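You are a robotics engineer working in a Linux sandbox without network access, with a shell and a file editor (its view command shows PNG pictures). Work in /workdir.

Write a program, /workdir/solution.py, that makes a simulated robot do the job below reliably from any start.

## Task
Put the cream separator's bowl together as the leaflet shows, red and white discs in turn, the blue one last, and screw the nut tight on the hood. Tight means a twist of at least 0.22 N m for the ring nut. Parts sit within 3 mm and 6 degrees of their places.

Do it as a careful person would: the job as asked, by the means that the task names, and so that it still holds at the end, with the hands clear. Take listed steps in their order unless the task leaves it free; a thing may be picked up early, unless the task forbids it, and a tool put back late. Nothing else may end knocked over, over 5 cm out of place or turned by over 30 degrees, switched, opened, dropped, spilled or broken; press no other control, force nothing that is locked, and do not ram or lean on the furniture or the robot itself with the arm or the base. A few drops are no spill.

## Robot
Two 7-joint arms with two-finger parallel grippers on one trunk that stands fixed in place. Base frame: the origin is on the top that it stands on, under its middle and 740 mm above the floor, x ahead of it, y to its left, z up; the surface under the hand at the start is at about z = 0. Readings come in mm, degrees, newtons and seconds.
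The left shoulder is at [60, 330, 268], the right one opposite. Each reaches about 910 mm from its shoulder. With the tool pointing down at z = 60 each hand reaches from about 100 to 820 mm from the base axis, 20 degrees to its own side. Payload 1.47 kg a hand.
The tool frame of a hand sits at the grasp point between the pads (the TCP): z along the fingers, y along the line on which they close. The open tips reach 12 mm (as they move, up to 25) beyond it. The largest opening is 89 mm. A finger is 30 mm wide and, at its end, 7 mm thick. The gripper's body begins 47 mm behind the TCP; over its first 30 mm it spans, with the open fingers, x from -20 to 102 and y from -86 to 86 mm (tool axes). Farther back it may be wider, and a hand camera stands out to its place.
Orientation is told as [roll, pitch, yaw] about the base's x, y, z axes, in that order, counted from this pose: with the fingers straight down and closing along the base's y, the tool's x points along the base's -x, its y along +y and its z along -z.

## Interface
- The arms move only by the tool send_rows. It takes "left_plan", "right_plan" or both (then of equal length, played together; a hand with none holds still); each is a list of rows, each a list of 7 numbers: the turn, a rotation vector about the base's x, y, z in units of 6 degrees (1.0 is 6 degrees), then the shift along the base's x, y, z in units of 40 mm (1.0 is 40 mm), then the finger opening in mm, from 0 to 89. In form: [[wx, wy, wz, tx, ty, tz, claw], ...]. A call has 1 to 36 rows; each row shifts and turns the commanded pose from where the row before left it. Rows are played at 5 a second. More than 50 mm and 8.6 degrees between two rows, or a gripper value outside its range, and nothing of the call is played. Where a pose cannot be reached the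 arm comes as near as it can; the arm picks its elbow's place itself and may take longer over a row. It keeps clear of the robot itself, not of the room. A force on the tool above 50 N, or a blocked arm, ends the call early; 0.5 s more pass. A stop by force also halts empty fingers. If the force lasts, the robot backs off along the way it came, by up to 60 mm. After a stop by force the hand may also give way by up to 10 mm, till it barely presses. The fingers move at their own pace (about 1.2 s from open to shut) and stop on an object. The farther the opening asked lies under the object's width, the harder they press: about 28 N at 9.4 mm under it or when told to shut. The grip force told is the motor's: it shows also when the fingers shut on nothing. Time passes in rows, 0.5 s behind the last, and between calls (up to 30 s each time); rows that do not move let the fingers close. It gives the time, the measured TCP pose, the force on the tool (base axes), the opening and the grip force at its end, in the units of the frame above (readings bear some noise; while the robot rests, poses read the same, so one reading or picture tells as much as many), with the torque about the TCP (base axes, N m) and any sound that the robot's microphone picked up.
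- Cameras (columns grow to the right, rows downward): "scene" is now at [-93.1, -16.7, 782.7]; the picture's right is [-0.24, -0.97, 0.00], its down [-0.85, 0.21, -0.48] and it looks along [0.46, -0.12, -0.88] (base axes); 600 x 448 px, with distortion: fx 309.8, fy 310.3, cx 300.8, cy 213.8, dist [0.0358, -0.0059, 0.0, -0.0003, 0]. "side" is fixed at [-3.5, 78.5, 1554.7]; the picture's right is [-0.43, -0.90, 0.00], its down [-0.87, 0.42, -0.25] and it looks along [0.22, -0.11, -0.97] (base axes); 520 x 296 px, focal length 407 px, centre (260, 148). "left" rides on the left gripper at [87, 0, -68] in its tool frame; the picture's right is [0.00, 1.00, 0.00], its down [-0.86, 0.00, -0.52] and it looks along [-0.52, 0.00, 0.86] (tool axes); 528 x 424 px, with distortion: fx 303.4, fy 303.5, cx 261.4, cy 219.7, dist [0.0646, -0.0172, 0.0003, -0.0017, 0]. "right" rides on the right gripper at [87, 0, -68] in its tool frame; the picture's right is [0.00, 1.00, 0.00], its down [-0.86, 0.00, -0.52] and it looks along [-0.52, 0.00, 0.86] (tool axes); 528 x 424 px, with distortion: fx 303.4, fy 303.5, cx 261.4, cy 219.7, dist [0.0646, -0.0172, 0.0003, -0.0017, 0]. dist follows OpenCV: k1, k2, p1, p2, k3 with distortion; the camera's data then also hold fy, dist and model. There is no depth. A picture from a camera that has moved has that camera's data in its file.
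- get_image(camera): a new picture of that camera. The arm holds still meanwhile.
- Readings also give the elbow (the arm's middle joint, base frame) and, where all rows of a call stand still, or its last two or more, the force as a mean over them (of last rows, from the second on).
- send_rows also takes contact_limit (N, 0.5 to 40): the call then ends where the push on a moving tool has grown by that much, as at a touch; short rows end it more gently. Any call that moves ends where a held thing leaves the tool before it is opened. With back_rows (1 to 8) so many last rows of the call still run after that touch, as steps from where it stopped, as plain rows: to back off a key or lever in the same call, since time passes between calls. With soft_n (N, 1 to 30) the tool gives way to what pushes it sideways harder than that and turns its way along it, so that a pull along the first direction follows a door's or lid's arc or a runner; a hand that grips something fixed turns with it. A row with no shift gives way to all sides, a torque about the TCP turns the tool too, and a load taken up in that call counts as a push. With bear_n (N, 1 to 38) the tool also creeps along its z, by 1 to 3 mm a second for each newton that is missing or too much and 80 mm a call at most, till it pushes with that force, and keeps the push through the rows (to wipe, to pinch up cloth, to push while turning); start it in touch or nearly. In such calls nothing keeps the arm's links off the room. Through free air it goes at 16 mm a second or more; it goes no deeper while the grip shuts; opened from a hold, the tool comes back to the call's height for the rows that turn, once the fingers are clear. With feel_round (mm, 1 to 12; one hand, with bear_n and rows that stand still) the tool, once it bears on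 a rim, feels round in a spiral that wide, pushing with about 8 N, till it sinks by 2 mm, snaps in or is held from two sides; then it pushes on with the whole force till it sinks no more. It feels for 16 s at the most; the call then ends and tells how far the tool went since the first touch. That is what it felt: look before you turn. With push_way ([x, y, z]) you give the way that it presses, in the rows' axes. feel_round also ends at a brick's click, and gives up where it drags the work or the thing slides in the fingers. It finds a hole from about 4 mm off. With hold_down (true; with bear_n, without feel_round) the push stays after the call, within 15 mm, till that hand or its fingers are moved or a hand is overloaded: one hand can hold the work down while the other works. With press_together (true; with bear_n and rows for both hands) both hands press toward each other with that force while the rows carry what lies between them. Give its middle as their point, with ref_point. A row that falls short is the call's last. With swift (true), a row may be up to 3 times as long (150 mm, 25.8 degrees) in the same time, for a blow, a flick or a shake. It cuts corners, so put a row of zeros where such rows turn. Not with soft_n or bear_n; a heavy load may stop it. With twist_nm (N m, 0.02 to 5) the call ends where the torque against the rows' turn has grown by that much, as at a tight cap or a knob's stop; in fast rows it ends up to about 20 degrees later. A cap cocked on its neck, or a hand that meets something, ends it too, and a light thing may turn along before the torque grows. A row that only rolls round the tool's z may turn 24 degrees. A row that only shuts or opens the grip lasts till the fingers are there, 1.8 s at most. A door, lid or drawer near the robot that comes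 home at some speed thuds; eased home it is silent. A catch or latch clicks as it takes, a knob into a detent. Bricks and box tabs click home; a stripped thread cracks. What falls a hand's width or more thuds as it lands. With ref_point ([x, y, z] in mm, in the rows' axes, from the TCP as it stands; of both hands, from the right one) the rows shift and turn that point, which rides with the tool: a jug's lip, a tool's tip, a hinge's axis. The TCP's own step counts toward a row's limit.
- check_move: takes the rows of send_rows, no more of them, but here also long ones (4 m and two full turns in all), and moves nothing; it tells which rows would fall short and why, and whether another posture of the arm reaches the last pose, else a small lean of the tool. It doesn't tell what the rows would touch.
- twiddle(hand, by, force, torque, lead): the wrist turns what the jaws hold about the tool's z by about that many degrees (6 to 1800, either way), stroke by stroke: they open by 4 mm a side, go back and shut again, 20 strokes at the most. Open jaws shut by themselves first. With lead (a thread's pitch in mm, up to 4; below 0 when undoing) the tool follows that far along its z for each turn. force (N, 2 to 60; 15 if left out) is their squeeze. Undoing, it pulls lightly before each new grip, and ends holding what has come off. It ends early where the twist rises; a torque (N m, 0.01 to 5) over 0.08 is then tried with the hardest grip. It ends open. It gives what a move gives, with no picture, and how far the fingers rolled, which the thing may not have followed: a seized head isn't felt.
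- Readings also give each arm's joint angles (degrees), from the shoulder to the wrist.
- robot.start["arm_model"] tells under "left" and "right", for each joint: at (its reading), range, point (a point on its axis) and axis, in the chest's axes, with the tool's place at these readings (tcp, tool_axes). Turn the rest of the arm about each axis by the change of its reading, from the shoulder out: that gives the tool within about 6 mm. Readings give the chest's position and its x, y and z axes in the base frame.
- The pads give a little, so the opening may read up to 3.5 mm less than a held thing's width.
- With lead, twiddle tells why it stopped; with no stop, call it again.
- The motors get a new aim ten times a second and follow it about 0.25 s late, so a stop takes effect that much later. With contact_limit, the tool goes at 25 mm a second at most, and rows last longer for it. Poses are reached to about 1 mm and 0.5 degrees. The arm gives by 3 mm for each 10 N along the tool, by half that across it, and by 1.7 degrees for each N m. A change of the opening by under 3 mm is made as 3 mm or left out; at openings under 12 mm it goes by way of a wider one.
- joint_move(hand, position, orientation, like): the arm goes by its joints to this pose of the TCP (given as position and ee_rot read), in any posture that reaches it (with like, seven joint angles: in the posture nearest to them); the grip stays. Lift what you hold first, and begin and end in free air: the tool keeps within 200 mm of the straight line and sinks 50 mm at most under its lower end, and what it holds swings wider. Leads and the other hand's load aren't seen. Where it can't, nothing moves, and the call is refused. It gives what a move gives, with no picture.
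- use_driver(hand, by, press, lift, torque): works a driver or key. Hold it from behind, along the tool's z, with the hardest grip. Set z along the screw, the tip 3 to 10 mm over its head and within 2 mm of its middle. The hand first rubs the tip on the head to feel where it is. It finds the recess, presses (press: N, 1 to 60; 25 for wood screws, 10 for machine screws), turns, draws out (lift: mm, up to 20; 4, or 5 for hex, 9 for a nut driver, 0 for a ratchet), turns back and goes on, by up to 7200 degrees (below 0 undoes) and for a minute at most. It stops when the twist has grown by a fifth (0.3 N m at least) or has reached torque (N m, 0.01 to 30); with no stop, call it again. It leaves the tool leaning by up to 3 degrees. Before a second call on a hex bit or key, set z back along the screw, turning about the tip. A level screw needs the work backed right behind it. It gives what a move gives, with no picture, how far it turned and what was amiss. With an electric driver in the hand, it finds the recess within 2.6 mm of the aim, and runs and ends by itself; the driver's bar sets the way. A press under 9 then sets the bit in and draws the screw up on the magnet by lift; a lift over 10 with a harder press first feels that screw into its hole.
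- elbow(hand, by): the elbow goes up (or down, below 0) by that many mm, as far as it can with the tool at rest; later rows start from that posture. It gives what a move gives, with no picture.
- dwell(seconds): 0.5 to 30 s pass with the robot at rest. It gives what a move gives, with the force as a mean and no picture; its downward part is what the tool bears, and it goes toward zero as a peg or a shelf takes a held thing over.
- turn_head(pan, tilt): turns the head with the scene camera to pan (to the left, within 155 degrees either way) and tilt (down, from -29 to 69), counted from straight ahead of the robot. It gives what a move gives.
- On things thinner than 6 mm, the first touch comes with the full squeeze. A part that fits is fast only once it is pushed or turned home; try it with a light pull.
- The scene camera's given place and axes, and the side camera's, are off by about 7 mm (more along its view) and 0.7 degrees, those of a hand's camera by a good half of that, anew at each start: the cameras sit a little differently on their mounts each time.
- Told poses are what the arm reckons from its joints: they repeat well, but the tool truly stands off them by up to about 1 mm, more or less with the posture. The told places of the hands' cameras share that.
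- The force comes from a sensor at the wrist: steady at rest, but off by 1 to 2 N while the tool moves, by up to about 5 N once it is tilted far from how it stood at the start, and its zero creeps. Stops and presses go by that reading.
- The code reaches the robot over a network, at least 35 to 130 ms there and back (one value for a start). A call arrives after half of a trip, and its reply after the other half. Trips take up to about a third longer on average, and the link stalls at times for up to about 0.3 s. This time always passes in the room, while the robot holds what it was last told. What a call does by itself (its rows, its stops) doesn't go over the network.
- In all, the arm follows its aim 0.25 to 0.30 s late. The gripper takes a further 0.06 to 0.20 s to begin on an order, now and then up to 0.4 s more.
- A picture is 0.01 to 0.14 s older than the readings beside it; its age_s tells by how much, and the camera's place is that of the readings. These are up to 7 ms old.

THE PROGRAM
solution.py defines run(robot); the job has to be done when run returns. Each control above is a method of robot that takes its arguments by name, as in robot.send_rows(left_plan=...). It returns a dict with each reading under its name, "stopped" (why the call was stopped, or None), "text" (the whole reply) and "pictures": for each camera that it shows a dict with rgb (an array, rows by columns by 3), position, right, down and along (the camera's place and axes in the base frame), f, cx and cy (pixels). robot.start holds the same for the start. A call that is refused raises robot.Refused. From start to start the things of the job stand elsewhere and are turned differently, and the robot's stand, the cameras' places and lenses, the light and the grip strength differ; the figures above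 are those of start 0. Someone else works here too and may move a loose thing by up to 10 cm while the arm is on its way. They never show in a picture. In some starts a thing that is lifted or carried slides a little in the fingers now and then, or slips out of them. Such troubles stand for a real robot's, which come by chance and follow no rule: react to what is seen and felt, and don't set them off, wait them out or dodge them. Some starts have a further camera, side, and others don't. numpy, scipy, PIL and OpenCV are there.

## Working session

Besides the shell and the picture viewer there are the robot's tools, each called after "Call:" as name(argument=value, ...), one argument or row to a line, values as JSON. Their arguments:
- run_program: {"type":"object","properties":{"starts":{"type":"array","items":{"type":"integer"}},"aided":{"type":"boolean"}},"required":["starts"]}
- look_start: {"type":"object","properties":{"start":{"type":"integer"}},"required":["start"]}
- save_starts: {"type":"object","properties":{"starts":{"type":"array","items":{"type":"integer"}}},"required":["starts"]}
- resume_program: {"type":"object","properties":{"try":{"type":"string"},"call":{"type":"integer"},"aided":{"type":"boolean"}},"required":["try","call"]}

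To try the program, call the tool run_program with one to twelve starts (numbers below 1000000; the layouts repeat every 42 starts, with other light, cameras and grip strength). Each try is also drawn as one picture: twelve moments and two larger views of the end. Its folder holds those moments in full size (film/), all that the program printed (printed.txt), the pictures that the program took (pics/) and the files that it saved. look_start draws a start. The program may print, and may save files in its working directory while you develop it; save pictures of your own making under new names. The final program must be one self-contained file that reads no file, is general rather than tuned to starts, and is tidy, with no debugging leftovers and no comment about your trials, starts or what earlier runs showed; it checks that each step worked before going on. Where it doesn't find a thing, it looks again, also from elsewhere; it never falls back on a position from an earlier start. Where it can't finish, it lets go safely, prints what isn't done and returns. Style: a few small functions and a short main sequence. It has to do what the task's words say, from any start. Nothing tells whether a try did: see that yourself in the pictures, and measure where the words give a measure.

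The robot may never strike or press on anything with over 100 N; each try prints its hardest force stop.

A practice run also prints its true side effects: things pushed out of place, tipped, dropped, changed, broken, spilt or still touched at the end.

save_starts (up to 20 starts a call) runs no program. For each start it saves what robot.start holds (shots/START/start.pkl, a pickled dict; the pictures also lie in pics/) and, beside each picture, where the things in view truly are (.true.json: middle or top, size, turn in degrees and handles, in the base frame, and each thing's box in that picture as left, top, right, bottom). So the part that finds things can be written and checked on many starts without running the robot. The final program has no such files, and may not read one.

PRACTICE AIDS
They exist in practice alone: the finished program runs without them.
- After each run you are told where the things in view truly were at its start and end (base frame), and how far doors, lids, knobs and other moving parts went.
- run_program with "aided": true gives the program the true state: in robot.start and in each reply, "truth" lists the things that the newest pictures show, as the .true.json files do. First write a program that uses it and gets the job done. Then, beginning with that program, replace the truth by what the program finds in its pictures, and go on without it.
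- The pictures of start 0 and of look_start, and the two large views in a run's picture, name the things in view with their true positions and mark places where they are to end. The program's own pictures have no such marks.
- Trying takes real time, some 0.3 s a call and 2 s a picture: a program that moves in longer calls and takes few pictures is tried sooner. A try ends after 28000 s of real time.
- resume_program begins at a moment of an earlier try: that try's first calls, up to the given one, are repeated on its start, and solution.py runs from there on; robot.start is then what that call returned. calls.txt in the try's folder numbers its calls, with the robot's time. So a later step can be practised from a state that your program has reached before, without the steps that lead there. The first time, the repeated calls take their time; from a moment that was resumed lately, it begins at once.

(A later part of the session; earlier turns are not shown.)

View /tmp/m.png

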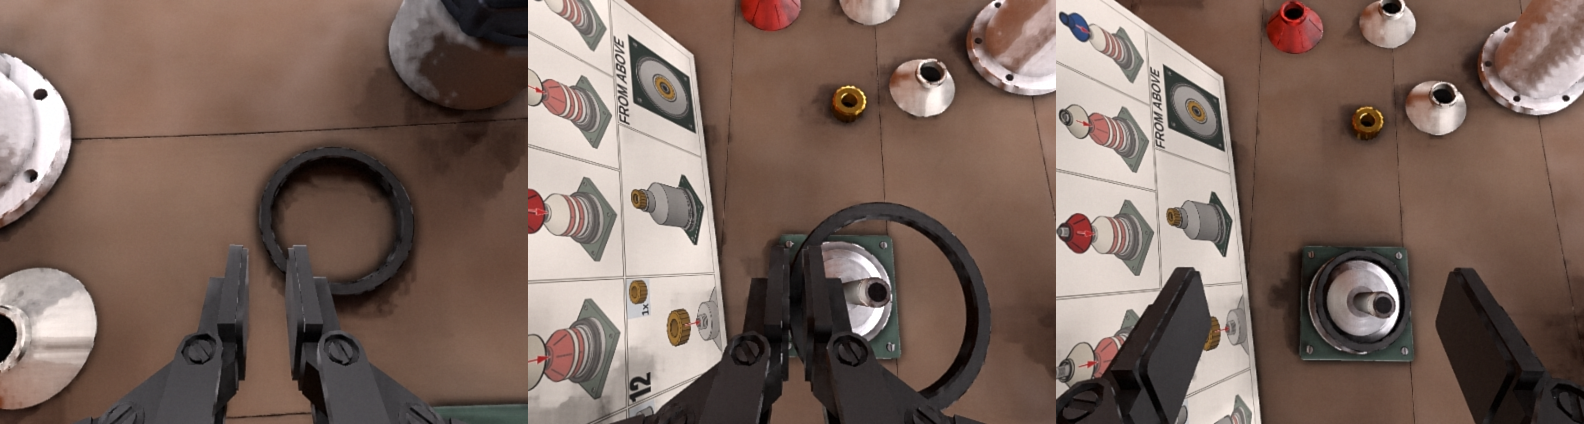

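```bash
cd /workdir/dev && cat src/a_head.py src/b_see.py
```

```text
"""Puts the cream separator's bowl together: ring, carrier, discs, hood, nut.

All parts are solids of revolution. They are found by colour, measured by fitting their
outlines to the edges in a picture, and threaded over the spindle by touch.
Lengths are in mm and angles in degrees. A pose of a hand is (x, y, z, pitch, yaw).
"""
from collections import namedtuple
from contextlib import suppress
from itertools import cycle

import cv2
import numpy as np
from scipy.ndimage import gaussian_filter
from scipy.spatial.transform import Rotation

# grip: height of the finger tips on the part; width: its width there; tilts: how it can lie once it has fallen;
# patch: two circles (radius, height) in its colour and one around it; profile: its circles from the foot up.
Kind = namedtuple("Kind", "name colour grip width tilts patch profile")
# place: the middle of its foot; tilt: of its axis from the upright; lean: the heading that its top leans to.
Part = namedtuple("Part", "kind place tilt lean evidence", defaults=(0, 0, 0))
# foot: the part's foot in the tool frame; pitch: the hand's pitch at which the part is upright.
Load = namedtuple("Load", "kind foot pitch width")

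BASE = Kind("bowl base", "green", None, None, (), ((51, 6), (54, 6), (85, 0)),
            ((48.3, 13), (48.3, 19), (38.7, 19), (38.7, 30.5), (29.8, 30.5), (29.8, 35),
             (13.4, 52.6), (8, 52.6), (8, 139), (6, 143.6), (4.8, 143.6)))
RING = Kind("sealing ring", "black", 0.8, 7, (18,), ((41.5, 6), (44, 6), (55, 6)),
            ((46.4, 0), (46.4, 8), (39.3, 8), (39.3, 0)))
CARRIER = Kind("disc carrier", "white", 65.5, 23, (18, 106), ((30, 7), (22, 15), (44, 0)),
               ((36.6, 1.3), (15.1, 20.8), (15.1, 26.5), (11.9, 26.5), (11.9, 84), (8.2, 84)))
RED = Kind("red disc", "red", 21.7, 32, (25, 140, 180), CARRIER.patch,
           ((36.6, 1.3), (16, 21.5), (16, 26), (12.1, 26)))
WHITE = RED._replace(name="white disc", colour="white")
BLUE = Kind("blue disc", "blue", 24, 32, (25, 121, 180), CARRIER.patch,
            ((36.6, 1.3), (16, 21.5), (16, 35), (12.1, 35)))
HOOD = Kind("hood", "white", 90, 43, (12, 90, 121), ((36, 73), (27, 81), (50, 67)),
            ((43.7, 0), (42.8, 66.5), (21.5, 88.6), (21.5, 104), (8.5, 104)))
NUT = Kind("ring nut", "brass", 4, 36, (90,), ((15, 16), (11, 16), (27, 12)), ((17.7, 1), (17.7, 15.5), (8, 15.5)))
DISCS = (RED, WHITE, BLUE)

# The leaflet's order, each part with the height at which its foot comes to rest.
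STEPS = ((RING, 20), (CARRIER, 34), (RED, 42), (WHITE, 50), (RED, 58), (WHITE, 66), (RED, 74),
         (WHITE, 82), (BLUE, 90), (HOOD, 28), (NUT, 132))

UP = np.array([0.0, 0.0, 1.0])
FINGER_TIP = 24.6       # beyond the TCP, with the fingers nearly shut
CAMERA = np.array([86.5, 0, -68.3])     # in the tool frame
LOOK_HEIGHT = 200       # of the TCP, for a close look
CARRY_HEIGHT = 165      # of a carried part's foot, above the spindle
ROOMY = 30              # more clearance than this counts for nothing
LOOSE = (10, 10, 3, 8, 8)   # how far off the guess at a fallen part may be: x, y, z and two tilts
# Spheres that cover an arm: the middles of the hand's in the tool frame, and the radii of these and the forearm's.
HAND = np.array([[0, 30, 8], [0, -30, 8], [0, 48, -40], [0, -48, -40], [0, 0, -90], [0, 0, -165], [0, 0, -247],
                 [92, 0, -83]])
RADII = np.array([20, 20, 30, 30, 56, 50, 60, 33, 60, 55, 55, 65, 75])


class Stuck(Exception):
    """The job can't go on."""


def heading(angle):
    """Level unit vectors at these angles from the x axis."""
    a = np.radians(angle)
    return np.stack([np.cos(a), np.sin(a), np.zeros_like(a)], -1)


def bearing(v):
    return np.degrees(np.arctan2(v[..., 1], v[..., 0]))


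def wrapped(angle):
    return (angle + 180) % 360 - 180


def length(v):
    return np.linalg.norm(v, axis=-1)


def unit(v):
    return v / np.maximum(length(v), 1e-9)[..., None]


def circle(radius, height):
    return radius * heading(np.arange(0, 360, 22.5)) + height * UP


def turn(rotvec):
    return Rotation.from_rotvec(rotvec, degrees=True).as_matrix()


def leaning(pitch, yaw, roll=0):
    angles = np.stack(np.broadcast_arrays(roll, pitch, yaw), -1)
    return Rotation.from_euler("xyz", angles, degrees=True).as_matrix()


def tool_axes(pitch, yaw, roll=0):
    return leaning(pitch, yaw, roll) * [-1, 1, -1]


def circles(part, sizes):
    """Points on these circles (radius, height) about a part's axis."""
    return part.place + np.array([circle(*size) for size in sizes]) @ leaning(part.tilt, part.lean).T


def axis(part):
    return leaning(part.tilt, part.lean)[:, 2]


def middle(part):
    return circles(part, part.kind.profile)[[0, -2]].mean((0, 1))


def grid(*axes):
    """All combinations of the given values, one to a row."""
    return np.stack(np.meshgrid(*axes, indexing="ij"), -1).reshape(-1, len(axes)).astype(float)


def square(reach, step):
    """Level shifts that fill a square."""
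    side = np.arange(-reach, reach + step / 2, step)
    return grid(side, side, [0])


# ---------------------------------------------------------------- seeing

def colour_masks(rgb):
    """Sorts the pixels by their colour against the table's, which takes out light and cast."""
    r, g, b = np.log(cv2.GaussianBlur(rgb, (0, 0), 0.8) + 8).transpose(2, 0, 1)
    tone = np.stack([(r + g + b) / 3, r - g, g - b])
    brown = (abs(tone[0] - 4.4) < 0.6) & (abs(tone[1] - 0.24) < 0.13) & (abs(tone[2] - 0.17) < 0.13)
    light, red, yellow = tone - np.median(tone[:, brown | ~brown.any()], axis=1)[:, None, None]
    return {"table": (abs(red) < 0.1) & (abs(yellow) < 0.1) & (light < 0.35),
            "wall": (red > 0.2) & (yellow > 0.35),
            "white": (light > 0.25) & (red < 0.05) & (abs(yellow + 0.1) < 0.2),
            "black": (light < -0.25) & (red + yellow < -0.15) & (red > -0.4),
            "green": (red < -0.22) & (yellow > red + 0.12) & (light < 0.3),
            "red": (red > 0.2) & (yellow < 0.2),
            "blue": (red < -0.25) & (yellow < -0.3),
            "brass": (yellow > 0.25) & (yellow > red)}


class View:
    """A picture with its camera: the eye's place and the axes right, down, along as columns."""

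    def __init__(self, pic, tool=None, opening=None):
        self.pic, self.tool, self.opening = pic, tool, opening
        self.eye, self.axes = np.array(pic["position"]), np.array([pic["right"], pic["down"], pic["along"]]).T
        rgb = np.float32(pic["rgb"])
        self.masks = colour_masks(rgb)
        lab = cv2.cvtColor(rgb / 255, cv2.COLOR_RGB2Lab)
        self.lab = cv2.GaussianBlur(lab, (0, 0), 0.7) * np.float32([1, 2, 2])
        down, right = np.gradient(self.lab, axis=(0, 1))
        grain = ((down - 1j * right) ** 2).sum(-1)
        self.grain = gaussian_filter(grain / (abs(grain) + 6), 1.5)     # the edges' directions, squared

    def mount(self, error):
        """Places a hand's camera by the tool's frame and the shift and turn that its mount is off by."""
        place, axes = self.tool
        self.eye = place + axes @ (CAMERA + error[:3])
        self.axes = axes @ turn(error[3:]) @ [[0, -0.8559, -0.5172], [1, 0, 0], [0, -0.5172, 0.8559]]

    def project(self, points):
        pic = self.pic
        ray = (points - self.eye) @ self.axes
        flat = ray[..., :2] / np.maximum(ray[..., 2:], 1)
        k1, k2, p1, p2, k3 = pic.get("dist", np.zeros(5))
        r2 = np.minimum((flat ** 2).sum(-1, keepdims=True), 3)
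        gain = 1 + r2 * (k1 + r2 * (k2 + r2 * k3)) + 2 * np.clip(flat, -2, 2) @ [[p2], [p1]]
        return (flat * gain + r2 * [p2, p1]) * [pic["f"], pic.get("fy", pic["f"])] + [pic["cx"], pic["cy"]]

    def sample(self, image, points):
        """The image's value at each point; zero outside of it."""
        image = np.pad(image, 1)
        u, v = np.moveaxis(self.project(points) + 1.5, -1, 0).astype(int)
        return image[v.clip(0, image.shape[0] - 1), u.clip(0, image.shape[1] - 1)]

    def shows(self, colour, points):
        return self.sample(self.masks[colour], points)

    def direction(self, points, tangents):
        return unit(self.project(points + 0.1 * tangents) - self.project(points))

    def unhidden(self, points):
        """Whether each point is in sight past the fingers."""
        if not self.tool:
            return np.ones(len(points), bool)
        place, axes = self.tool
        ray = (points - self.eye) @ axes
        x, y, _ = (CAMERA + ray * (FINGER_TIP - CAMERA[2]) / np.maximum(ray[:, 2:], FINGER_TIP - CAMERA[2])).T
        return (x > 18) | (abs(y) < self.opening / 2 - 2)

    def edges(self, points, tangents, reach):
        """Seeks the edge across each outline point: its pixel, the normal, whether there is one."""
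        start, normal = self.project(points), self.direction(points, tangents) @ [[0, -1], [1, 0]]
        steps = np.arange(-reach - 1, reach + 1.01, 0.25)
        line = np.float32(start[:, None] + steps[:, None] * normal[:, None])
        tones = cv2.remap(self.lab, line, None, cv2.INTER_CUBIC, borderValue=[np.nan] * 3)
        slope = np.nan_to_num(length(tones[:, 4:] - tones[:, :-4]))
        before, here, after, steps = slope[:, :-2], slope[:, 1:-1], slope[:, 2:], steps[3:-3]
        peaks = ((here >= before) & (here > after) & (here > 2.5)) * here * np.exp(-(steps / reach) ** 2)
        shift = steps + 0.125 * (before - after) / np.minimum(before - 2 * here + after, -1e-6)
        best = np.arange(len(start)), peaks.argmax(1)
        return start + shift[best][:, None] * normal, normal, peaks[best] > 0


def outline(kind, eye):
    """Points and tangents of the outline that a part shows to an eye, both in the part's frame."""
    profile = np.array(kind.profile, float)
    sides = np.diff(profile, axis=0)
    radii, heights = profile[:profile[:, 1].argmax() + 1].T
    if eye[2] < 0:
        profile[-1, 1] = profile[-3, 1]
    points, tangents = [], []
    for i, (r, z) in enumerate(profile):
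        out = heading(np.arange(0, 360, 120 / r))
        rim = r * out + z * UP
        facing = [((eye - rim) * (dz * out - dr * UP)).sum(1) > 0 for dr, dz in sides[max(i - 1, 0):i + 1]]
        edge = (facing[0] != facing[-1]) | (len(facing) == 1)
        points.append(rim[edge])
        tangents.append(np.cross(UP, out)[edge])
    for (r, z), (dr, dz) in zip(profile, sides):
        grazing = (r + dr * (eye[2] - z) / dz) / (length(eye[:2]) + 1e-6) if dz > 0 else 1
        if abs(grazing) < 1:
            for out in heading(bearing(eye) + np.degrees(np.arccos(grazing)) * np.array([-1, 1])):
                along = np.arange(1, np.hypot(dr, dz), 2)[:, None] * unit(dr * out + dz * UP)
                points.append(r * out + z * UP + along)
                tangents.append(unit(along))
    points, tangents = np.concatenate(points), np.concatenate(tangents)
    sight = points[:, None] + np.arange(3, 150, 3)[:, None] * unit(eye - points)[:, None]
    off_axis, outer = length(sight[..., :2]), np.interp(sight[..., 2], heights, radii, left=0, right=0)
    inner = profile[-1, 0] + (outer - radii[-1]) * (eye[2] < 0)
    hidden = (off_axis > inner) & (off_axis < outer - 0.3)
    return points[~hidden.any(1)], tangents[~hidden.any(1)]


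def fit(kind, views, pose, spread, reaches=(6, 4, 2, 2)):
    """Fits a part's outline to the views' edges.

    pose(x, view) gives the part's foot and axes for the unknowns x, which are expected within
    spread of zero. Returns x, the share of the outline that lies on an edge, and its length.
    """
    x, prior = np.zeros(len(spread)), np.diag(4 / np.square(spread))

    def misses(x):
        poses = [pose(x, view) for view in views]
        return np.concatenate([((view.project(foot + points @ axes.T) - pixel) * normal).sum(1)[found]
                               for view, (foot, axes), (points, pixel, normal, found) in zip(views, poses, seen)])

    zoom = max(1, 350 / length(views[0].eye - pose(x, views[0])[0]))
    for reach in zoom * np.array(reaches):
        seen = []
        for view in views:
            foot, axes = pose(x, view)
            points, tangents = outline(kind, (view.eye - foot) @ axes)
            keep = view.unhidden(foot + points @ axes.T)
            if keep.sum() <= 0.3 * len(keep):
                return x, 0, 1
            seen.append((points[keep], *view.edges(foot + points[keep] @ axes.T, tangents[keep] @ axes.T, reach)))
        for _ in range(3):
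            miss = misses(x)
            slopes = np.array([misses(x + step) - miss for step in 0.01 * np.eye(len(x))]) / 0.01
            weighted = slopes / (1 + (3 * miss / reach) ** 2)
            x = x - np.linalg.solve(weighted @ slopes.T + prior, weighted @ miss + prior @ x)
    count = sum(len(points) for points, *_ in seen)
    return x, (abs(misses(x)) < max(1, 0.7 * zoom)).sum() / count, count


def find_wall(view):
    """The wall behind the table's far edge, as its normal and distance."""
    lines = grid(np.arange(-75, 76, 1.5), np.arange(350, 1200, 8))
    normal = heading(lines[:, :1])
    points = lines[:, 1, None, None] * normal + np.arange(-900, 900, 20)[:, None] * np.cross(UP, normal)
    votes = (view.shows("table", points - 20 * normal) & view.shows("wall", points + 20 * normal)).sum(1)
    return tuple(lines[votes >= 0.95 * votes.max()].mean(0)) if votes.max() >= 10 else None


def find_leaflet(view, wall):
    """The leaflet that stands before the wall, as the middle of its foot and its heading."""
    border = np.r_[grid(np.linspace(-1, 1, 14), [-1, 1]), grid([-1, 1], np.linspace(-1, 1, 10))]
    tries = grid(wall[1] - np.arange(150, 380, 8), np.arange(-700, 700, 8), wall[0] + np.arange(-21, 22, 3))
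    feet = tries[:, :1] * heading(wall[0]) + tries[:, 1:2] * heading(wall[0] + 90)
    rise, across = 0.49 * heading(tries[:, 2:]) + 0.872 * UP, heading(tries[:, 2:] + 90)

    def white(margin):
        return view.shows("white", feet[:, None] + (210 + margin) * border[:, :1] * across
                          + (152 + (152 + margin) * border[:, 1:]) * rise)

    votes = (white(-8) & ~white(8)).mean(1)
    return (feet[votes.argmax()], tries[votes.argmax(), 2]) if votes.max() > 0.5 else None


def likely_places(view, kind, places):
    """The few places where the picture has a patch of the part's colour and size."""
    inside, around = circles(Part(kind, 0), kind.patch[:2]).reshape(-1, 3), circle(*kind.patch[2])
    places = places[view.shows(kind.colour, places[:, None] + inside[:16:3]).sum(1) > 1]
    score = (view.shows(kind.colour, places[:, None] + inside).mean(1)
             - 1.5 * view.shows(kind.colour, places[:, None] + around).mean(1))
    for _ in range(10):
        if not len(score) or score.max() < 0.3:
            break
        apart = length(places - places[score.argmax()])
        yield places[(apart < 20) & (score >= 0.85 * score.max())].mean(0)
        score[apart < 40] = 0


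def match(views, part, shifts):
    """Tries the part at these shifts; returns it where the pictures' edges run most like its outline."""
    axes, scores = leaning(part.tilt, part.lean), 0
    for view in views:
        points, tangents = (a[::3] @ axes.T for a in outline(part.kind, (view.eye - part.place) @ axes))
        way = view.direction(part.place + points, tangents) @ [1, -1j]
        scores += (view.sample(view.grain, part.place + shifts[:, None] + points) * way ** 2).real.mean(1)
    return part._replace(place=part.place + shifts[scores.argmax()], evidence=scores.max())


def best(parts):
    return max(parts, key=lambda part: part.evidence, default=None)


def toppled(view, standing, tilt):
    """The part, lying at that tilt, that matches the picture best where it seemed to stand."""
    sight, tries = middle(standing) - view.eye, []
    for lean in range(0, 360, 12) if tilt < 180 else [0]:
        part = Part(standing.kind, np.zeros(3), tilt, lean)
        height = middle(part)[2] - circles(part, part.kind.profile)[..., 2].min()
        place = view.eye + sight * (height - view.eye[2]) / sight[2] - middle(part)
        tries.append(match([view], part._replace(place=place), square(part.kind.profile[0][0], 4)))
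    return best(tries)


def measure(views, guess, spread):
    """The part as it is near the guess; its evidence is above zero if the pictures bear it out.

    spread tells how far off the guess may be: in x and y and, if given, in z and in two tilts.
    """
    def pose(x, _=None):
        x = np.r_[x, 0, 0, 0, 0]
        return guess.place + x[:3], axes @ turn(x[3:6])

    kind, axes = guess.kind, leaning(guess.tilt, guess.lean)
    x, share, size = fit(kind, views, pose, spread)
    place, axes = pose(x)
    tilt = np.degrees(np.arccos(axes[2, 2].clip(-1, 1)))
    part = Part(kind, place, tilt if 5 < tilt < 172 else 180 * round(tilt / 180), bearing(axes[:, 2]))
    patch = kind.patch[:2] if part.tilt < 60 else [(0.7 * r, z) for r, z in kind.profile[:2]]
    coloured = np.mean([view.shows(kind.colour, circles(part, patch)) for view in views]) > 0.3
    return part._replace(evidence=(share - 0.6) * np.sqrt(size) if coloured and share else -np.inf)


def refind(view, guess):
    """The part near the guess; unless it stands on the table, its height and tilt are measured too."""
    return measure([view], match([view], guess, square(15, 3)), LOOSE if guess.place[2] else LOOSE[:2])


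def on_table(view, part):
    """Whether there is table around the part, and around the nut no wood, which looks much like brass."""
    spot = middle(part) * [1, 1, 0]
    if part.kind is NUT and view.shows("brass", spot + circle(37, 12)).any():
        return False
    return view.shows("table", spot + circle(part.kind.patch[2][0] + 20, 0)).mean() > 0.4


def candidates(view, kinds, places):
    """What the picture may show. The first kind is also tried fallen over, where it doesn't plainly stand."""
    for guess in (Part(kind, place) for kind in kinds for place in likely_places(view, kind, places)):
        if on_table(view, guess):
            standing = refind(view, guess)
            tilts = guess.kind.tilts if guess.kind is kinds[0] and standing.evidence < 3 else ()
            fallen = [measure([view], toppled(view, guess, tilt), LOOSE) for tilt in tilts]
            yield from (part for part in [standing, *fallen] if on_table(view, part))


def sort_out(view, found, built):
    """The loose parts among those found; of two that claim the same pixels the better one counts."""
    def shape(part):
        return cv2.convexHull(np.float32(view.project(circles(part, part.kind.profile).reshape(-1, 3))))

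    parts = []
    for part in sorted((p._replace(evidence=p.evidence - bool(p.place[2])) for p in found), key=lambda p: -p.evidence):
        if part.evidence > 0 and all(cv2.intersectConvexConvex(shape(part), shape(other))[0]
                                     < 0.5 * cv2.contourArea(shape(part)) for other in built + parts):
            parts.append(part._replace(evidence=part.evidence * min(1, 450 / length(part.place - view.eye))))
    return parts
```

```bash
cd /workdir/dev && cat src/c_room.py
```

```text
# ---------------------------------------------------------------- the table and the arms

class Table:
    """What is known of the things on the table, and the two arms that work there."""

    def __init__(self, robot):
        self.robot, self.parts, self.built, self.steps = robot, [], [], list(STEPS)
        self.arms = [Arm(self, "left", 1), Arm(self, "right", -1)]
        self.wall = self.leaflet = self.places = None
        self.asides, self.misses = cycle((0, -25, 20)), []

    def head_view(self):
        return View(self.robot.get_image(camera="scene")["pictures"]["scene"])

    def find_bounds(self):
        """Finds the wall and the leaflet, and from them the places where parts can stand."""
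        pan, tilt = self.robot.start["head pan, tilt"]
        for aside in (25, -25, 0):
            view = self.head_view()
            self.wall = find_wall(view)
            self.leaflet = self.wall and find_leaflet(view, self.wall)
            if self.leaflet:
                places = grid(np.arange(-100, 950, 5), np.arange(-850, 850, 5), [0])
                self.places = places[self.gap(places) > 5]
                for arm in self.arms:
                    arm.find_berth()
                return
            self.robot.turn_head(pan=float(pan + aside), tilt=float(tilt))
        raise Stuck("the table's far edge and the leaflet aren't to be seen")

    def gap(self, points, but=None):
        """The distance from each point to the nearest thing that stands on the table."""
        foot, angle = self.leaflet
        depth, across, height = (points - foot) @ heading(angle), (points - foot) @ heading(angle + 90), points[..., 2]
        gaps = [self.wall[1] - points @ heading(self.wall[0]),
                np.max([0.49 * height - 0.87 * depth, depth - 195, abs(across) - 212, height - 266], 0)]
        posts = [(np.zeros(3), 55, 900)] + [(arm.shoulder, 66, 300) for arm in self.arms]
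        for part in self.parts + self.built[:1] + self.built[1:][-1:]:
            if but is None or length((part.place - but)[:2]) > 30:
                posts += [(rim.mean(0), radius + 1, rim[:, 2].max() + 2)
                          for rim, (radius, _) in zip(circles(part, part.kind.profile[:-1]), part.kind.profile)]
        for place, radius, top in posts:
            out, over = length((points - place)[..., :2]) - radius, height - top
            gaps.append(np.where((out > 0) & (over > 0), np.hypot(out, over), np.maximum(out, over)))
        return np.min(gaps, 0)

    def note(self, view, *expected):
        """Adds what a picture shows; of two sightings at one place the better one stays."""
        kinds = list(dict.fromkeys(kind for kind, _ in self.steps)) + [BASE] * (not self.built)
        found = [*candidates(view, kinds, self.places), *(refind(view, part) for part in expected)]
        sightings, self.parts = self.parts + sort_out(view, found, self.built), []
        for part in sorted(sightings, key=lambda p: -p.evidence):
            if all(length(middle(part) - middle(p)) > 0.7 * (part.kind.profile[0][0] + p.kind.profile[0][0])
                   for p in self.parts):
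                self.parts.append(part)

    def forget(self, part):
        self.parts = [p for p in self.parts if length(middle(p) - middle(part)) > 40]

    def known(self, kind):
        return best(p for p in self.parts if p.kind is kind)

    def glance(self):
        for arm in self.arms:
            arm.park()
        self.note(self.head_view())

    def survey(self):
        """Looks over the table with the head and with each hand, from other places than the last time."""
        self.glance()
        aside = next(self.asides)
        for arm in self.arms:
            arm.opening = 89
            for azimuth in (55, 5, -45):
                poses = np.array([arm.polar(radius, azimuth + aside, 370, 25, 180 - 90 * arm.side)
                                  for radius in (430, 360, 290)])
                for pose in poses[arm.room(poses) >= ROOMY][:1]:
                    arm.travel(pose)
                    self.note(arm.view())

    def find(self, kind):
        """The best sighting of such a part; looks around first if there is none, or only a doubtful one."""
        for enough in (1.5, 0, 0):
            if not self.known(kind) or self.known(kind).evidence < enough:
                self.survey()
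        if not self.known(kind):
            raise Stuck(f"no {kind.name} is to be seen")
        return self.known(kind)


class Arm:
    def __init__(self, table, hand, side):
        self.table, self.robot, self.hand, self.side = table, table.robot, hand, side
        self.shoulder = np.array([60.0, 330 * side, 268])
        self.state, self.opening, self.parked = table.robot.start, 89, False
        self.load = self.spindle = None
        self.berth = self.polar(270, 65, 350, 0, 180)
        self.camera_error = np.zeros(6)

    def other(self):
        return next(arm for arm in self.table.arms if arm is not self)

    def read(self, name):
        return np.array(self.state[f"{self.hand}_{name}"], float)

    def frame(self):
        roll, pitch, yaw = self.read("ee_rot")
        return self.read("position"), tool_axes(pitch, yaw, roll)

    def pose(self):
        """The present pose, with the yaw counted on as the last joint is wound."""
        place, axes = self.frame()
        wound = bearing(place - self.shoulder) + 180 + self.side * self.read("joint angles")[6]
        return np.r_[place, bearing(axes[2, ::-2] * [-1, 1]), wound + wrapped(bearing(axes[:, 1]) - 90 - wound)]

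    def polar(self, radius, azimuth, z, pitch, twist):
        """A pose told about the shoulder; at a twist of 180 the camera is on the far side."""
        return np.r_[(self.shoulder + radius * heading(self.side * azimuth))[:2], z, pitch, self.side * azimuth + twist]

    def view(self):
        pic = self.robot.get_image(camera=self.hand)["pictures"][self.hand]
        view = View(pic, self.frame(), self.read("grip_width"))
        view.mount(self.camera_error)
        return view

    def posture(self, poses):
        """Elbow, wrist and the forearm's way in each pose, with the elbow up; told from the shoulder."""
        along = tool_axes(poses[:, 3], poses[:, 4])[:, :, 2]
        flange = poses[:, :3] - 247 * along - self.shoulder
        forearm = flange * [1, 1, 0]
        for _ in range(4):
            wrist = flange - 76 * unit(np.cross(along, np.cross(forearm, along)))
            span, way = length(wrist)[:, None], unit(wrist)
            ahead = np.clip((span ** 2 + 298 ** 2 - 351 ** 2) / (2 * span), -298, 298)
            elbow = ahead * way + np.sqrt(298 ** 2 - ahead ** 2) * unit(UP - way[:, 2:] * way)
            forearm = 0.975 * unit(wrist - elbow) + 0.221 * np.cross(unit(np.cross(UP, way)), unit(wrist - elbow))
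        return elbow, wrist, forearm

    def spheres(self, poses):
        elbow, wrist, _ = self.posture(poses)
        hand = poses[:, None, :3] + HAND @ tool_axes(poses[:, 3], poses[:, 4]).transpose(0, 2, 1)
        return np.concatenate([hand, self.shoulder + np.linspace(wrist, elbow, 5, axis=1)], 1)

    def room(self, poses, but=None):
        """The clearance in each pose: from things, the parked other arm, the ends of reach and a straight wrist."""
        axes, spheres, other = tool_axes(poses[:, 3], poses[:, 4]), self.spheres(poses), self.other()
        elbow, wrist, forearm = self.posture(poses)
        others = np.r_[other.spheres(other.berth[None])[0], [other.shoulder]]
        gaps = np.minimum(self.table.gap(spheres, but), (length(spheres[:, :, None] - others) - [*RADII, 105]).min(2))
        hinge = np.cross(forearm, axes[:, :, 2])
        bent_back = np.minimum((hinge * unit(np.cross(UP, wrist))).sum(1), 0)
        return np.min([(gaps - RADII).min(1), (spheres[..., 2] - RADII)[:, 2:].min(1) + 10,
                       length(wrist) - 135, 2 * (642 - length(wrist)),
                       200 * (np.sqrt(abs(length(hinge) ** 2 - bent_back ** 2)) - 0.25),
                       172 - abs(bearing((forearm[:, None] @ axes)[:, 0]))], 0)

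    def rows(self, poses, step=45):
        """Rows that lead from where the hand is through these poses."""
        shifts = np.diff(np.r_[[self.read("position")], poses[:, :3]], axis=0)
        turns = Rotation.from_matrix(np.r_[[self.frame()[1]], tool_axes(poses[:, 3], poses[:, 4])])
        spins = (turns[1:] * turns[:-1].inv()).as_rotvec(degrees=True)
        counts = 1 + np.maximum(length(shifts) / step, length(spins) / 8.3).astype(int)
        rows = np.repeat(np.c_[spins / 6, shifts / 40] / counts[:, None], counts, axis=0)
        return [[*row, self.opening] for row in rows.tolist()]

    def still(self, count=1):
        return [[0, 0, 0, 0, 0, 0, self.opening]] * count

    def send(self, rows, **options):
        """Plays the rows; returns why they were stopped, if they were."""
        for first in range(0, len(rows), 36):
            self.state = self.robot.send_rows(**{f"{self.hand}_plan": rows[first:first + 36]}, **options)
            if self.state["stopped"]:
                break
        return self.state["stopped"]

    def set_fingers(self, opening):
        self.opening = opening
        self.send(self.still())

    def slide(self, goal, step=30, **options):
        """Goes straight to a pose nearby."""
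        return self.send(self.rows(goal[None], step) + self.still(), **options)

    def swing(self, goal, inward, upward):
        """A way to the goal that swings about the shoulder, drawn in and raised in its middle."""
        ends = [np.r_[length((p[:3] - self.shoulder)[:2]), bearing(p[:3] - self.shoulder), p[2:]]
                for p in (self.pose(), goal)]
        bulge = np.interp(np.arange(200), [0, 50, 149, 199], [0, 1, 1, 0])[:, None]
        fine = np.linspace(*ends, 200) + bulge * [-inward, 0, upward, 0, 0]
        fine[:, :2] = (self.shoulder + fine[:, :1] * heading(fine[:, 1]))[:, :2]
        steps = np.diff(fine, axis=0)
        effort = np.r_[0, np.maximum(length(steps[:, :3]) / 40, length(steps[:, 3:]) / 7).cumsum()]
        marks = np.linspace(0, effort[-1], int(effort[-1]) + 2)[1:]
        return np.transpose([np.interp(marks, effort, column) for column in fine.T])

    def way_to(self, goal):
        return min((self.swing(goal, *detour) for detour in grid([0, 100, 200], [0, 70, 140])), key=self.crowding)

    def travel(self, goal):
        """Goes to a pose above the parts by the clearest way, once the other arm is out of it."""
        self.other().park()
        self.unflip()
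        self.follow(self.way_to(goal))

    def follow(self, way):
        """Follows a way piece by piece and keeps the elbow up, where the clearances expect it."""
        self.parked = False
        for piece in np.array_split(way, 1 + len(way) // 8):
            if self.send(self.rows(piece) + self.still()):
                break
            sag = self.shoulder[2] + self.posture(piece)[0][-1, 2] - self.read("elbow")[2]
            if sag > (40 if self.table.gap(self.read("elbow")) > 180 else 10):
                self.state = self.robot.elbow(hand=self.hand, by=float(sag))

    def crowding(self, way):
        room = self.room(way)
        if self.load:
            feet = way[:, :3] + tool_axes(way[:, 3], way[:, 4]) @ self.load.foot
            room = np.minimum(room, self.table.gap(feet, self.spindle) - 45)
        return (np.maximum(ROOMY - room, 0) ** 2).sum() + len(way)

    def flipped(self):
        joints = self.read("joint angles")
        return abs(joints[2]) > 85 or joints[5] < 0

    def unflip(self):
        """Rights a shoulder or wrist that has flipped over, away from the wall."""
        azimuth = 30 if self.table.gap(self.polar(400, 30, 900, 0, 180)[:3]) > 330 else -55
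        goal = self.polar(400, azimuth, 390, 0, 180)
        for _ in range(4):
            with suppress(self.robot.Refused):
                if self.flipped():
                    self.follow(self.way_to(goal))
                    self.state = self.robot.joint_move(hand=self.hand, position=goal[:3].tolist(),
                                                       orientation=[0, 0, float(wrapped(goal[4]))],
                                                       like=[-azimuth, -14, 0, 104, 0, 90, 0])

    def find_berth(self):
        """Picks where the arm folds away: to its own side, as far as the wall allows."""
        poses = np.array([self.polar(270, azimuth, 350, 0, 180 - 60 * self.side) for azimuth in range(65, -30, -5)])
        self.berth = poses[np.minimum(self.room(poses), 1.5 * ROOMY).argmax()]

    def park(self):
        if not self.parked:
            self.unflip()
            self.follow(self.way_to(self.berth))
            self.parked = True
```

```bash
cd /workdir/dev && cat src/d_job.py
```

```text
# ---------------------------------------------------------------- planning a grip

def holds(part):
    """The ways to hold a part.

    The ring is taken by its wall, aslant, so that the hand passes the spindle. A fallen disc is
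    taken across its rim, any other fallen part so steeply that the hand can stand it up again.
    """
    kind = part.kind
    if part.tilt < 60:
        for pitch, aside in grid([45], [-42.8, 42.8]) if kind is RING else grid([0, 15, -15, 27, -27], [0]):
            tip = np.array([-11 * np.sign(pitch), aside, FINGER_TIP])
            height = kind.grip + 4 * abs(heading(pitch)[1])
            yield Load(kind, tip - height * UP @ tool_axes(pitch, 0), pitch, kind.width)
    elif kind in DISCS:
        for pitch in (125, -125, 153, -153, 165, -165, 180):
            yield Load(kind, 5 * UP - 1.3 * UP @ tool_axes(pitch, 0), pitch, 73)
    else:
        height, depth = {CARRIER: (58, 19), HOOD: (108, 12), NUT: (19, 14)}[kind]
        for pitch in (45, -45, -27, 63, 80):
            yield Load(kind, depth * UP - height * UP @ tool_axes(pitch, 0), pitch, kind.width)


def pose_for(load, part, yaw):
    """The pose, near that yaw, in which the hand has this hold on the part."""
    if part.tilt % 180:
        yaw += wrapped(2 * (part.lean - yaw)) / 2
    pitch = wrapped(load.pitch + np.copysign(part.tilt, heading(yaw - part.lean)[0]))
    return np.r_[part.place - tool_axes(pitch, yaw) @ load.foot, pitch, yaw]


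def raised(pose, by):
    return pose + [0, 0, by, 0, 0]


def backed(pose, by=45):
    """The pose drawn back along the tool, till the fingers are clear of the part."""
    along = tool_axes(*pose[3:])[:, 2]
    return pose - np.r_[by * along / max(-along[2], 0.7), 0, 0]


def lookout(pose):
    return raised(backed(pose), max(LOOK_HEIGHT - backed(pose)[2], 0))


def stance(arm, load, part):
    """The clearest pose with this hold on the part, as a mark for it and the pose."""
    outward = bearing(part.place - arm.shoulder)
    twists = (part.lean - outward + np.array([0, 180])) % 360 if part.tilt % 180 else np.arange(30, 331, 10)
    poses = [pose_for(load, part, outward + twist) for twist in twists]
    lift = max(CARRY_HEIGHT - part.place[2], 0)
    ways = np.array([np.linspace([p, backed(p)], [raised(p, lift), lookout(p)], 4) for p in poses])
    room = arm.room(ways.reshape(-1, 5), part.place).reshape(len(poses), -1).min(1)
    marks = np.minimum(room, ROOMY) * (1 + room.clip(0, 80) / 1000 - abs(twists - 180) / 1000)
    return marks.max(), poses[marks.argmax()]


def can_put_on(arm, load):
    steepest = {RING: 45, NUT: 0}.get(load.kind, 27)
    return abs(load.pitch) <= steepest and stance(arm, load, Part(load.kind, arm.spindle + 33 * UP))[0] > 8


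def plan_grip(table, part):
    """Picks the arm, the hold and the yaw for a part, with an eye on putting it in."""
    options = []
    for arm in table.arms:
        for load in holds(part):
            mark, pose = stance(arm, load, part)
            if mark > 0:
                cost = 0.3 * abs(pose[3]) + 12 * (not can_put_on(arm, load)) + 0.01 * length(part.place - arm.shoulder)
                options.append((mark - cost - 4 * table.misses.count((arm, load.pitch)), arm, load, pose[4]))
    print('plan', show(part), [(round(o[0]), o[1].hand, int(o[2].pitch), round(o[3])) for o in sorted(options, key=lambda o: -o[0])[:3]])
    return max(options, key=lambda option: option[0], default=[None] * 4)[1:]


# ---------------------------------------------------------------- handling

def holding(arm):
    return bool(arm.load) and abs(arm.read("grip_width") - arm.load.width) < 5


def look_closely(arm, part):
    """The part as the hand's camera finds it now, or None if it isn't there like that."""
    arm.table.forget(part)
    arm.table.note(arm.view(), part)
    return best(p for p in arm.table.parts
                if p.kind is part.kind and length(p.place - part.place) < 20 and axis(p) @ axis(part) > 0.94)


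def grip(arm, load, part, yaw):
    """Closes the fingers on the part, if a last look finds it still there; tells whether they hold it."""
    arm.opening = min(load.width + (9 if part.kind is RING else 18), 89)
    if arm.slide(backed(pose_for(load, part, yaw)), contact_limit=4):
        return False
    seen = measure([arm.view()], part, (3, 3, 2, 2, 2) if part.place[2] else (3, 3))
    print('last look', show(seen))
    if seen.evidence < -1.5:
        arm.table.forget(part)
        return False
    arm.slide(pose_for(load, seen, yaw), contact_limit=4)
    arm.set_fingers(max(load.width - 14, 0))
    place, axes = arm.frame()
    arm.load = load._replace(foot=np.where([1, 0, 1], (seen.place - place) @ axes, load.foot))
    arm.table.forget(part)
    return holding(arm)


def release(arm):
    if arm.load:
        arm.set_fingers(min(arm.load.width + (7 if arm.load.kind is RING else 16), 89))
        arm.load = None


def let_go(arm):
    """Opens the fingers, takes the hand up and looks at what is under it."""
    release(arm)
    pose = arm.pose()
    arm.slide(raised(pose, max(LOOK_HEIGHT + 20 - pose[2], 0)))
    arm.set_fingers(89)
    return arm.view()


def lift(arm):
    """Raises the load to the carrying height, gently at first; tells whether it came along."""
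    place, axes = arm.frame()
    goal = raised(arm.pose(), max(CARRY_HEIGHT - (place + axes @ arm.load.foot)[2], 20))
    return not (arm.slide(raised(arm.pose(), 8), contact_limit=10) or arm.slide(goal, step=20)) and holding(arm)


def pick(table, part):
    """Tries to take the part; returns the arm that has it, or None."""
    arm, load, yaw = plan_grip(table, part)
    if not arm:
        table.forget(part)
        return None
    arm.opening = 89
    arm.travel(lookout(pose_for(load, part, yaw)))
    if length((part.place - arm.spindle)[:2]) > 30:
        part = look_closely(arm, part)
        print('seen', show(part))
    if part and grip(arm, load, part, yaw) and lift(arm):
        return arm
    table.misses.append((arm, load.pitch))
    if part:
        table.note(let_go(arm))
    return None


def hand_over(giver):
    """Passes a disc that is held across its rim to the other hand, which takes it by the neck."""
    taker, kind = giver.other(), giver.load.kind
    load = next(holds(Part(kind, None)))
    offers = [Part(kind, row[:3], abs(giver.load.pitch) / 2, -giver.side * row[3])
              for row in grid([260, 320, 380, 440], [-150, -75, 0, 75, 150], [200, 330], [60, 90, 120])]
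    part = max(offers, key=lambda p: min(stance(giver, giver.load, p)[0], stance(taker, load, p)[0]))
    given, taken = stance(giver, giver.load, part)[1], stance(taker, load, part)[1]
    print('offer', show(part), stance(giver, giver.load, part), stance(taker, load, part))
    giver.travel(giver.polar(280, -15, 260, 0, 180 - 45 * giver.side))
    giver.travel(given)
    taker.opening = 89
    taker.follow(taker.way_to(backed(taken, 80)))
    keeper, leaver = (taker, giver) if holding(giver) and grip(taker, load, part, taken[4]) else (giver, taker)
    release(leaver)
    leaver.slide(backed(leaver.pose(), 80))
    return keeper


def free_spots(arm):
    """Free spots on the table, where the arm nearer to the spindle can take a part from straight above."""
    taker = min(arm.table.arms, key=lambda a: length(a.spindle - a.shoulder))
    spots = arm.spindle + square(300, 40)
    marks = np.minimum(arm.table.gap(spots), 90) - 0.05 * length(spots - arm.spindle)
    marks -= np.maximum(abs(length((spots - taker.shoulder)[:, :2]) - 430) - 150, 0)
    return spots[np.argsort(-marks)[:25]]


def set_down(arm):
    """Stands the load on a free spot, on its head if it is held that way."""
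    load, inverted = arm.load, abs(arm.load.pitch) > 90
    parts = [Part(load.kind, spot + inverted * load.kind.profile[-1][1] * UP, 180 * inverted) for spot in free_spots(arm)]
    part = max(parts, key=lambda p: min(stance(arm, load, p)[0], 20))
    goal = stance(arm, load, part)[1]
    print('set down', goal, stance(arm, load, part)[0])
    arm.travel(raised(goal, CARRY_HEIGHT))
    if holding(arm):
        arm.slide(raised(goal, -6), contact_limit=3)
        arm.table.parts.append(part._replace(evidence=2))
    arm.table.note(let_go(arm))


def turn_over(arm):
    """Stands the nut on a free spot and turns it over there, in two quarter turns."""
    def pose(site, pitch, height, aside=0):
        spot, yaw = site
        return np.r_[spot + height * UP - tool_axes(pitch, yaw) @ [aside, 0, 22], pitch, yaw]

    sites = [(spot, bearing(spot - arm.shoulder) + twist) for spot in free_spots(arm) for twist in (90, 120, 240, 270)]
    site = max(sites, key=lambda s: arm.room(np.array([pose(s, pitch, 60) for pitch in (-45, 0, 45)])).min())
    arm.travel(pose(site, 0, CARRY_HEIGHT))
    arm.slide(pose(site, 0, 3), contact_limit=3)
    for aside, before, after in ((-10, 8, 18), (10, 18, 8)):
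        if holding(arm):
            arm.set_fingers(NUT.width + 7)
            arm.slide(pose(site, 45, before + 8, aside), contact_limit=4)
            arm.slide(pose(site, 45, before, aside), contact_limit=4)
            arm.set_fingers(NUT.width - 14)
            arm.slide(pose(site, 45, 30, aside))
            arm.slide(pose(site, -45, 30, aside))
            arm.slide(pose(site, -45, after - 4, aside), contact_limit=3)
    arm.table.parts.append(Part(NUT, site[0], evidence=2))
    arm.table.note(let_go(arm))


# ---------------------------------------------------------------- the job

def look_around(arm, place):
    """Pictures of the spindle from all sides."""
    away, views = place - arm.shoulder, []
    for twist, z in ((60, 200), (180, 200), (300, 200), (240, 270), (120, 270)):
        arm.travel(arm.polar(min(length(away[:2]), 640), arm.side * bearing(away), z, 0, twist))
        views.append(arm.view())
    return views


def calibrate(arm, place):
    """Learns from the base how the hand's camera sits and where this arm finds the spindle."""
    views = look_around(arm, place)
    seen = np.array([next(likely_places(view, BASE, place + square(60, 3)), place) for view in views[:3]])
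    bias = np.mean([(seen.mean(0) - p) @ view.tool[1] for p, view in zip(seen, views)], 0)
    guess = np.r_[bias, 0, 0, 0, seen.mean(0)[:2]]

    def pose(x, view):
        view.mount((guess + x)[:6])
        return np.r_[(guess + x)[6:], 0], np.eye(3)

    x, share, _ = fit(BASE, views, pose, (5, 5, 5, 0.5, 0.5, 0.5, 5, 5), (8, 6, 4, 3, 2, 2))
    print('cal', guess + x, share)
    if share < 0.7:
        raise Stuck("the spindle can't be measured")
    arm.camera_error, arm.spindle = (guess + x)[:6], np.r_[(guess + x)[6:], 0]


def centre(arm, goal):
    """The goal, corrected for how far the load has shifted in the fingers."""
    place, axes = arm.frame()
    views, expected = [arm.view()], Part(arm.load.kind, place + axes @ arm.load.foot)
    seen = measure(views, match(views, expected, square(10, 1)), (3, 3))
    off = seen.place - expected.place
    print('in hand', off, seen.evidence)
    return goal - np.r_[off, 0, 0] if seen.kind is RING or seen.evidence > 1 and length(off) > 3 else goal


def lower(arm, goal):
    """Lowers the load over the spindle; where it catches, tries again in a spiral. Returns how far it stays short."""
    tries = 0
    while tries < 18 and holding(arm) and arm.pose()[2] > goal[2] + 4:
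        aim, height = goal + np.r_[0.85 * np.sqrt(tries) * heading(137.5 * tries), 0, 0], arm.pose()[2]
        arm.slide(raised(aim, height + 1 - goal[2]), contact_limit=6)
        arm.slide(raised(aim, -7 if arm.load.kind is NUT else -2), contact_limit=4)
        goal, tries = (aim, 0) if arm.pose()[2] < height - 2 else (goal, tries + 1)
    return arm.pose()[2] - goal[2]


def screw_down(arm):
    """Runs the nut down its five turns of thread; tells whether it came tight, and not too early."""
    top, arm.opening = arm.pose(), NUT.width + 16
    for turned in range(500, 3500, 500):
        arm.state = arm.robot.twiddle(hand=arm.hand, by=500, torque=0.35, lead=2)
        if "torque" in (arm.state["stopped"] or ""):
            return turned > 1500
        arm.slide(np.r_[raised(top, -min(turned / 180, 9))[:4], arm.pose()[4]])
    return False


def on_spindle(arm, seated):
    """The part as it sits or hangs on the spindle, seen from all sides, or None."""
    views = look_around(arm, arm.spindle)
    guesses = [match(views, seated._replace(place=seated.place + rise * UP), grid(*[range(-6, 7, 2)] * 3))
               for rise in np.arange(6, 150 - seated.place[2], 12)]
    part = best(measure(views, guess, (3, 3, 3, 6, 6)) for guess in (seated, best(guesses)))
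    print('on spindle', show(part))
    return part if part.evidence > 0 else None


def inspect(arm, seated, felt):
    """Lets go and tells whether the part is in its place; one that isn't is noted where it is."""
    view = let_go(arm)
    print('rests', felt, show(measure([view], seated, (1, 1, 2, 1, 1))))
    if felt and measure([view], seated, (1, 1, 2, 1, 1)).evidence > 0.5:
        return True
    arm.table.note(view)
    part = on_spindle(arm, seated)
    if part and (part.place[2] > seated.place[2] + 3 or part.tilt > 12 or part.kind is NUT and not felt):
        arm.table.parts.append(part._replace(evidence=np.inf, tilt=0 if part.kind is NUT else part.tilt))
        return False
    return bool(part or felt)


def put_on(arm, seat):
    """Carries the load to the spindle and lets it down; tells whether it is then in its place."""
    kind, felt = arm.load.kind, False
    lowest = {RING: 33, NUT: 141}.get(kind, max(seat, 55) if kind in DISCS else seat)
    goal = stance(arm, arm.load, Part(kind, arm.spindle + lowest * UP))[1]
    arm.travel(raised(goal, CARRY_HEIGHT - lowest))
    if holding(arm):
        short = lower(arm, centre(arm, goal))
        caught, upside_down = short > 15, short < -4    # a nut that is upside down passes the thread
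        if (caught or upside_down) and holding(arm) and lift(arm):
            (set_down if caught else turn_over)(arm)
            return False
        felt = short < 4 and holding(arm) and (kind is not NUT or screw_down(arm))
    return inspect(arm, Part(kind, arm.spindle + seat * UP), felt)


def fit_part(table, kind, seat):
    """Gets one part of this kind onto its seat; what slips, topples or catches is taken up again."""
    table.misses = []
    for _ in range(14):
        part = table.find(kind)
        arm = pick(table, part)
        if arm and abs(arm.load.pitch) > 90:
            set_down(hand_over(arm))
        elif arm and (part.tilt or not can_put_on(arm, arm.load)):
            set_down(arm)
        elif arm and put_on(arm, seat):
            return Part(kind, arm.spindle + seat * UP)
    raise Stuck(f"the {kind.name} doesn't go on")


def run(robot):
    table = Table(robot)
    try:
        table.find_bounds()
        table.glance()
        base = table.find(BASE)
        for arm in table.arms[::-1]:
            calibrate(arm, base.place)
        table.parts, table.built = [], [Part(BASE, arm.spindle)]
        table.survey()
        dump(table)
        while table.steps:
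            table.built.append(fit_part(table, *table.steps[0]))
            table.steps.pop(0)
    except (Stuck, robot.Refused) as why:
        print(f"Not done: {why}. Still to go on: {', '.join(kind.name for kind, _ in table.steps)}.")
    for arm in table.arms:
        if holding(arm):
            set_down(arm)
        arm.park()
```

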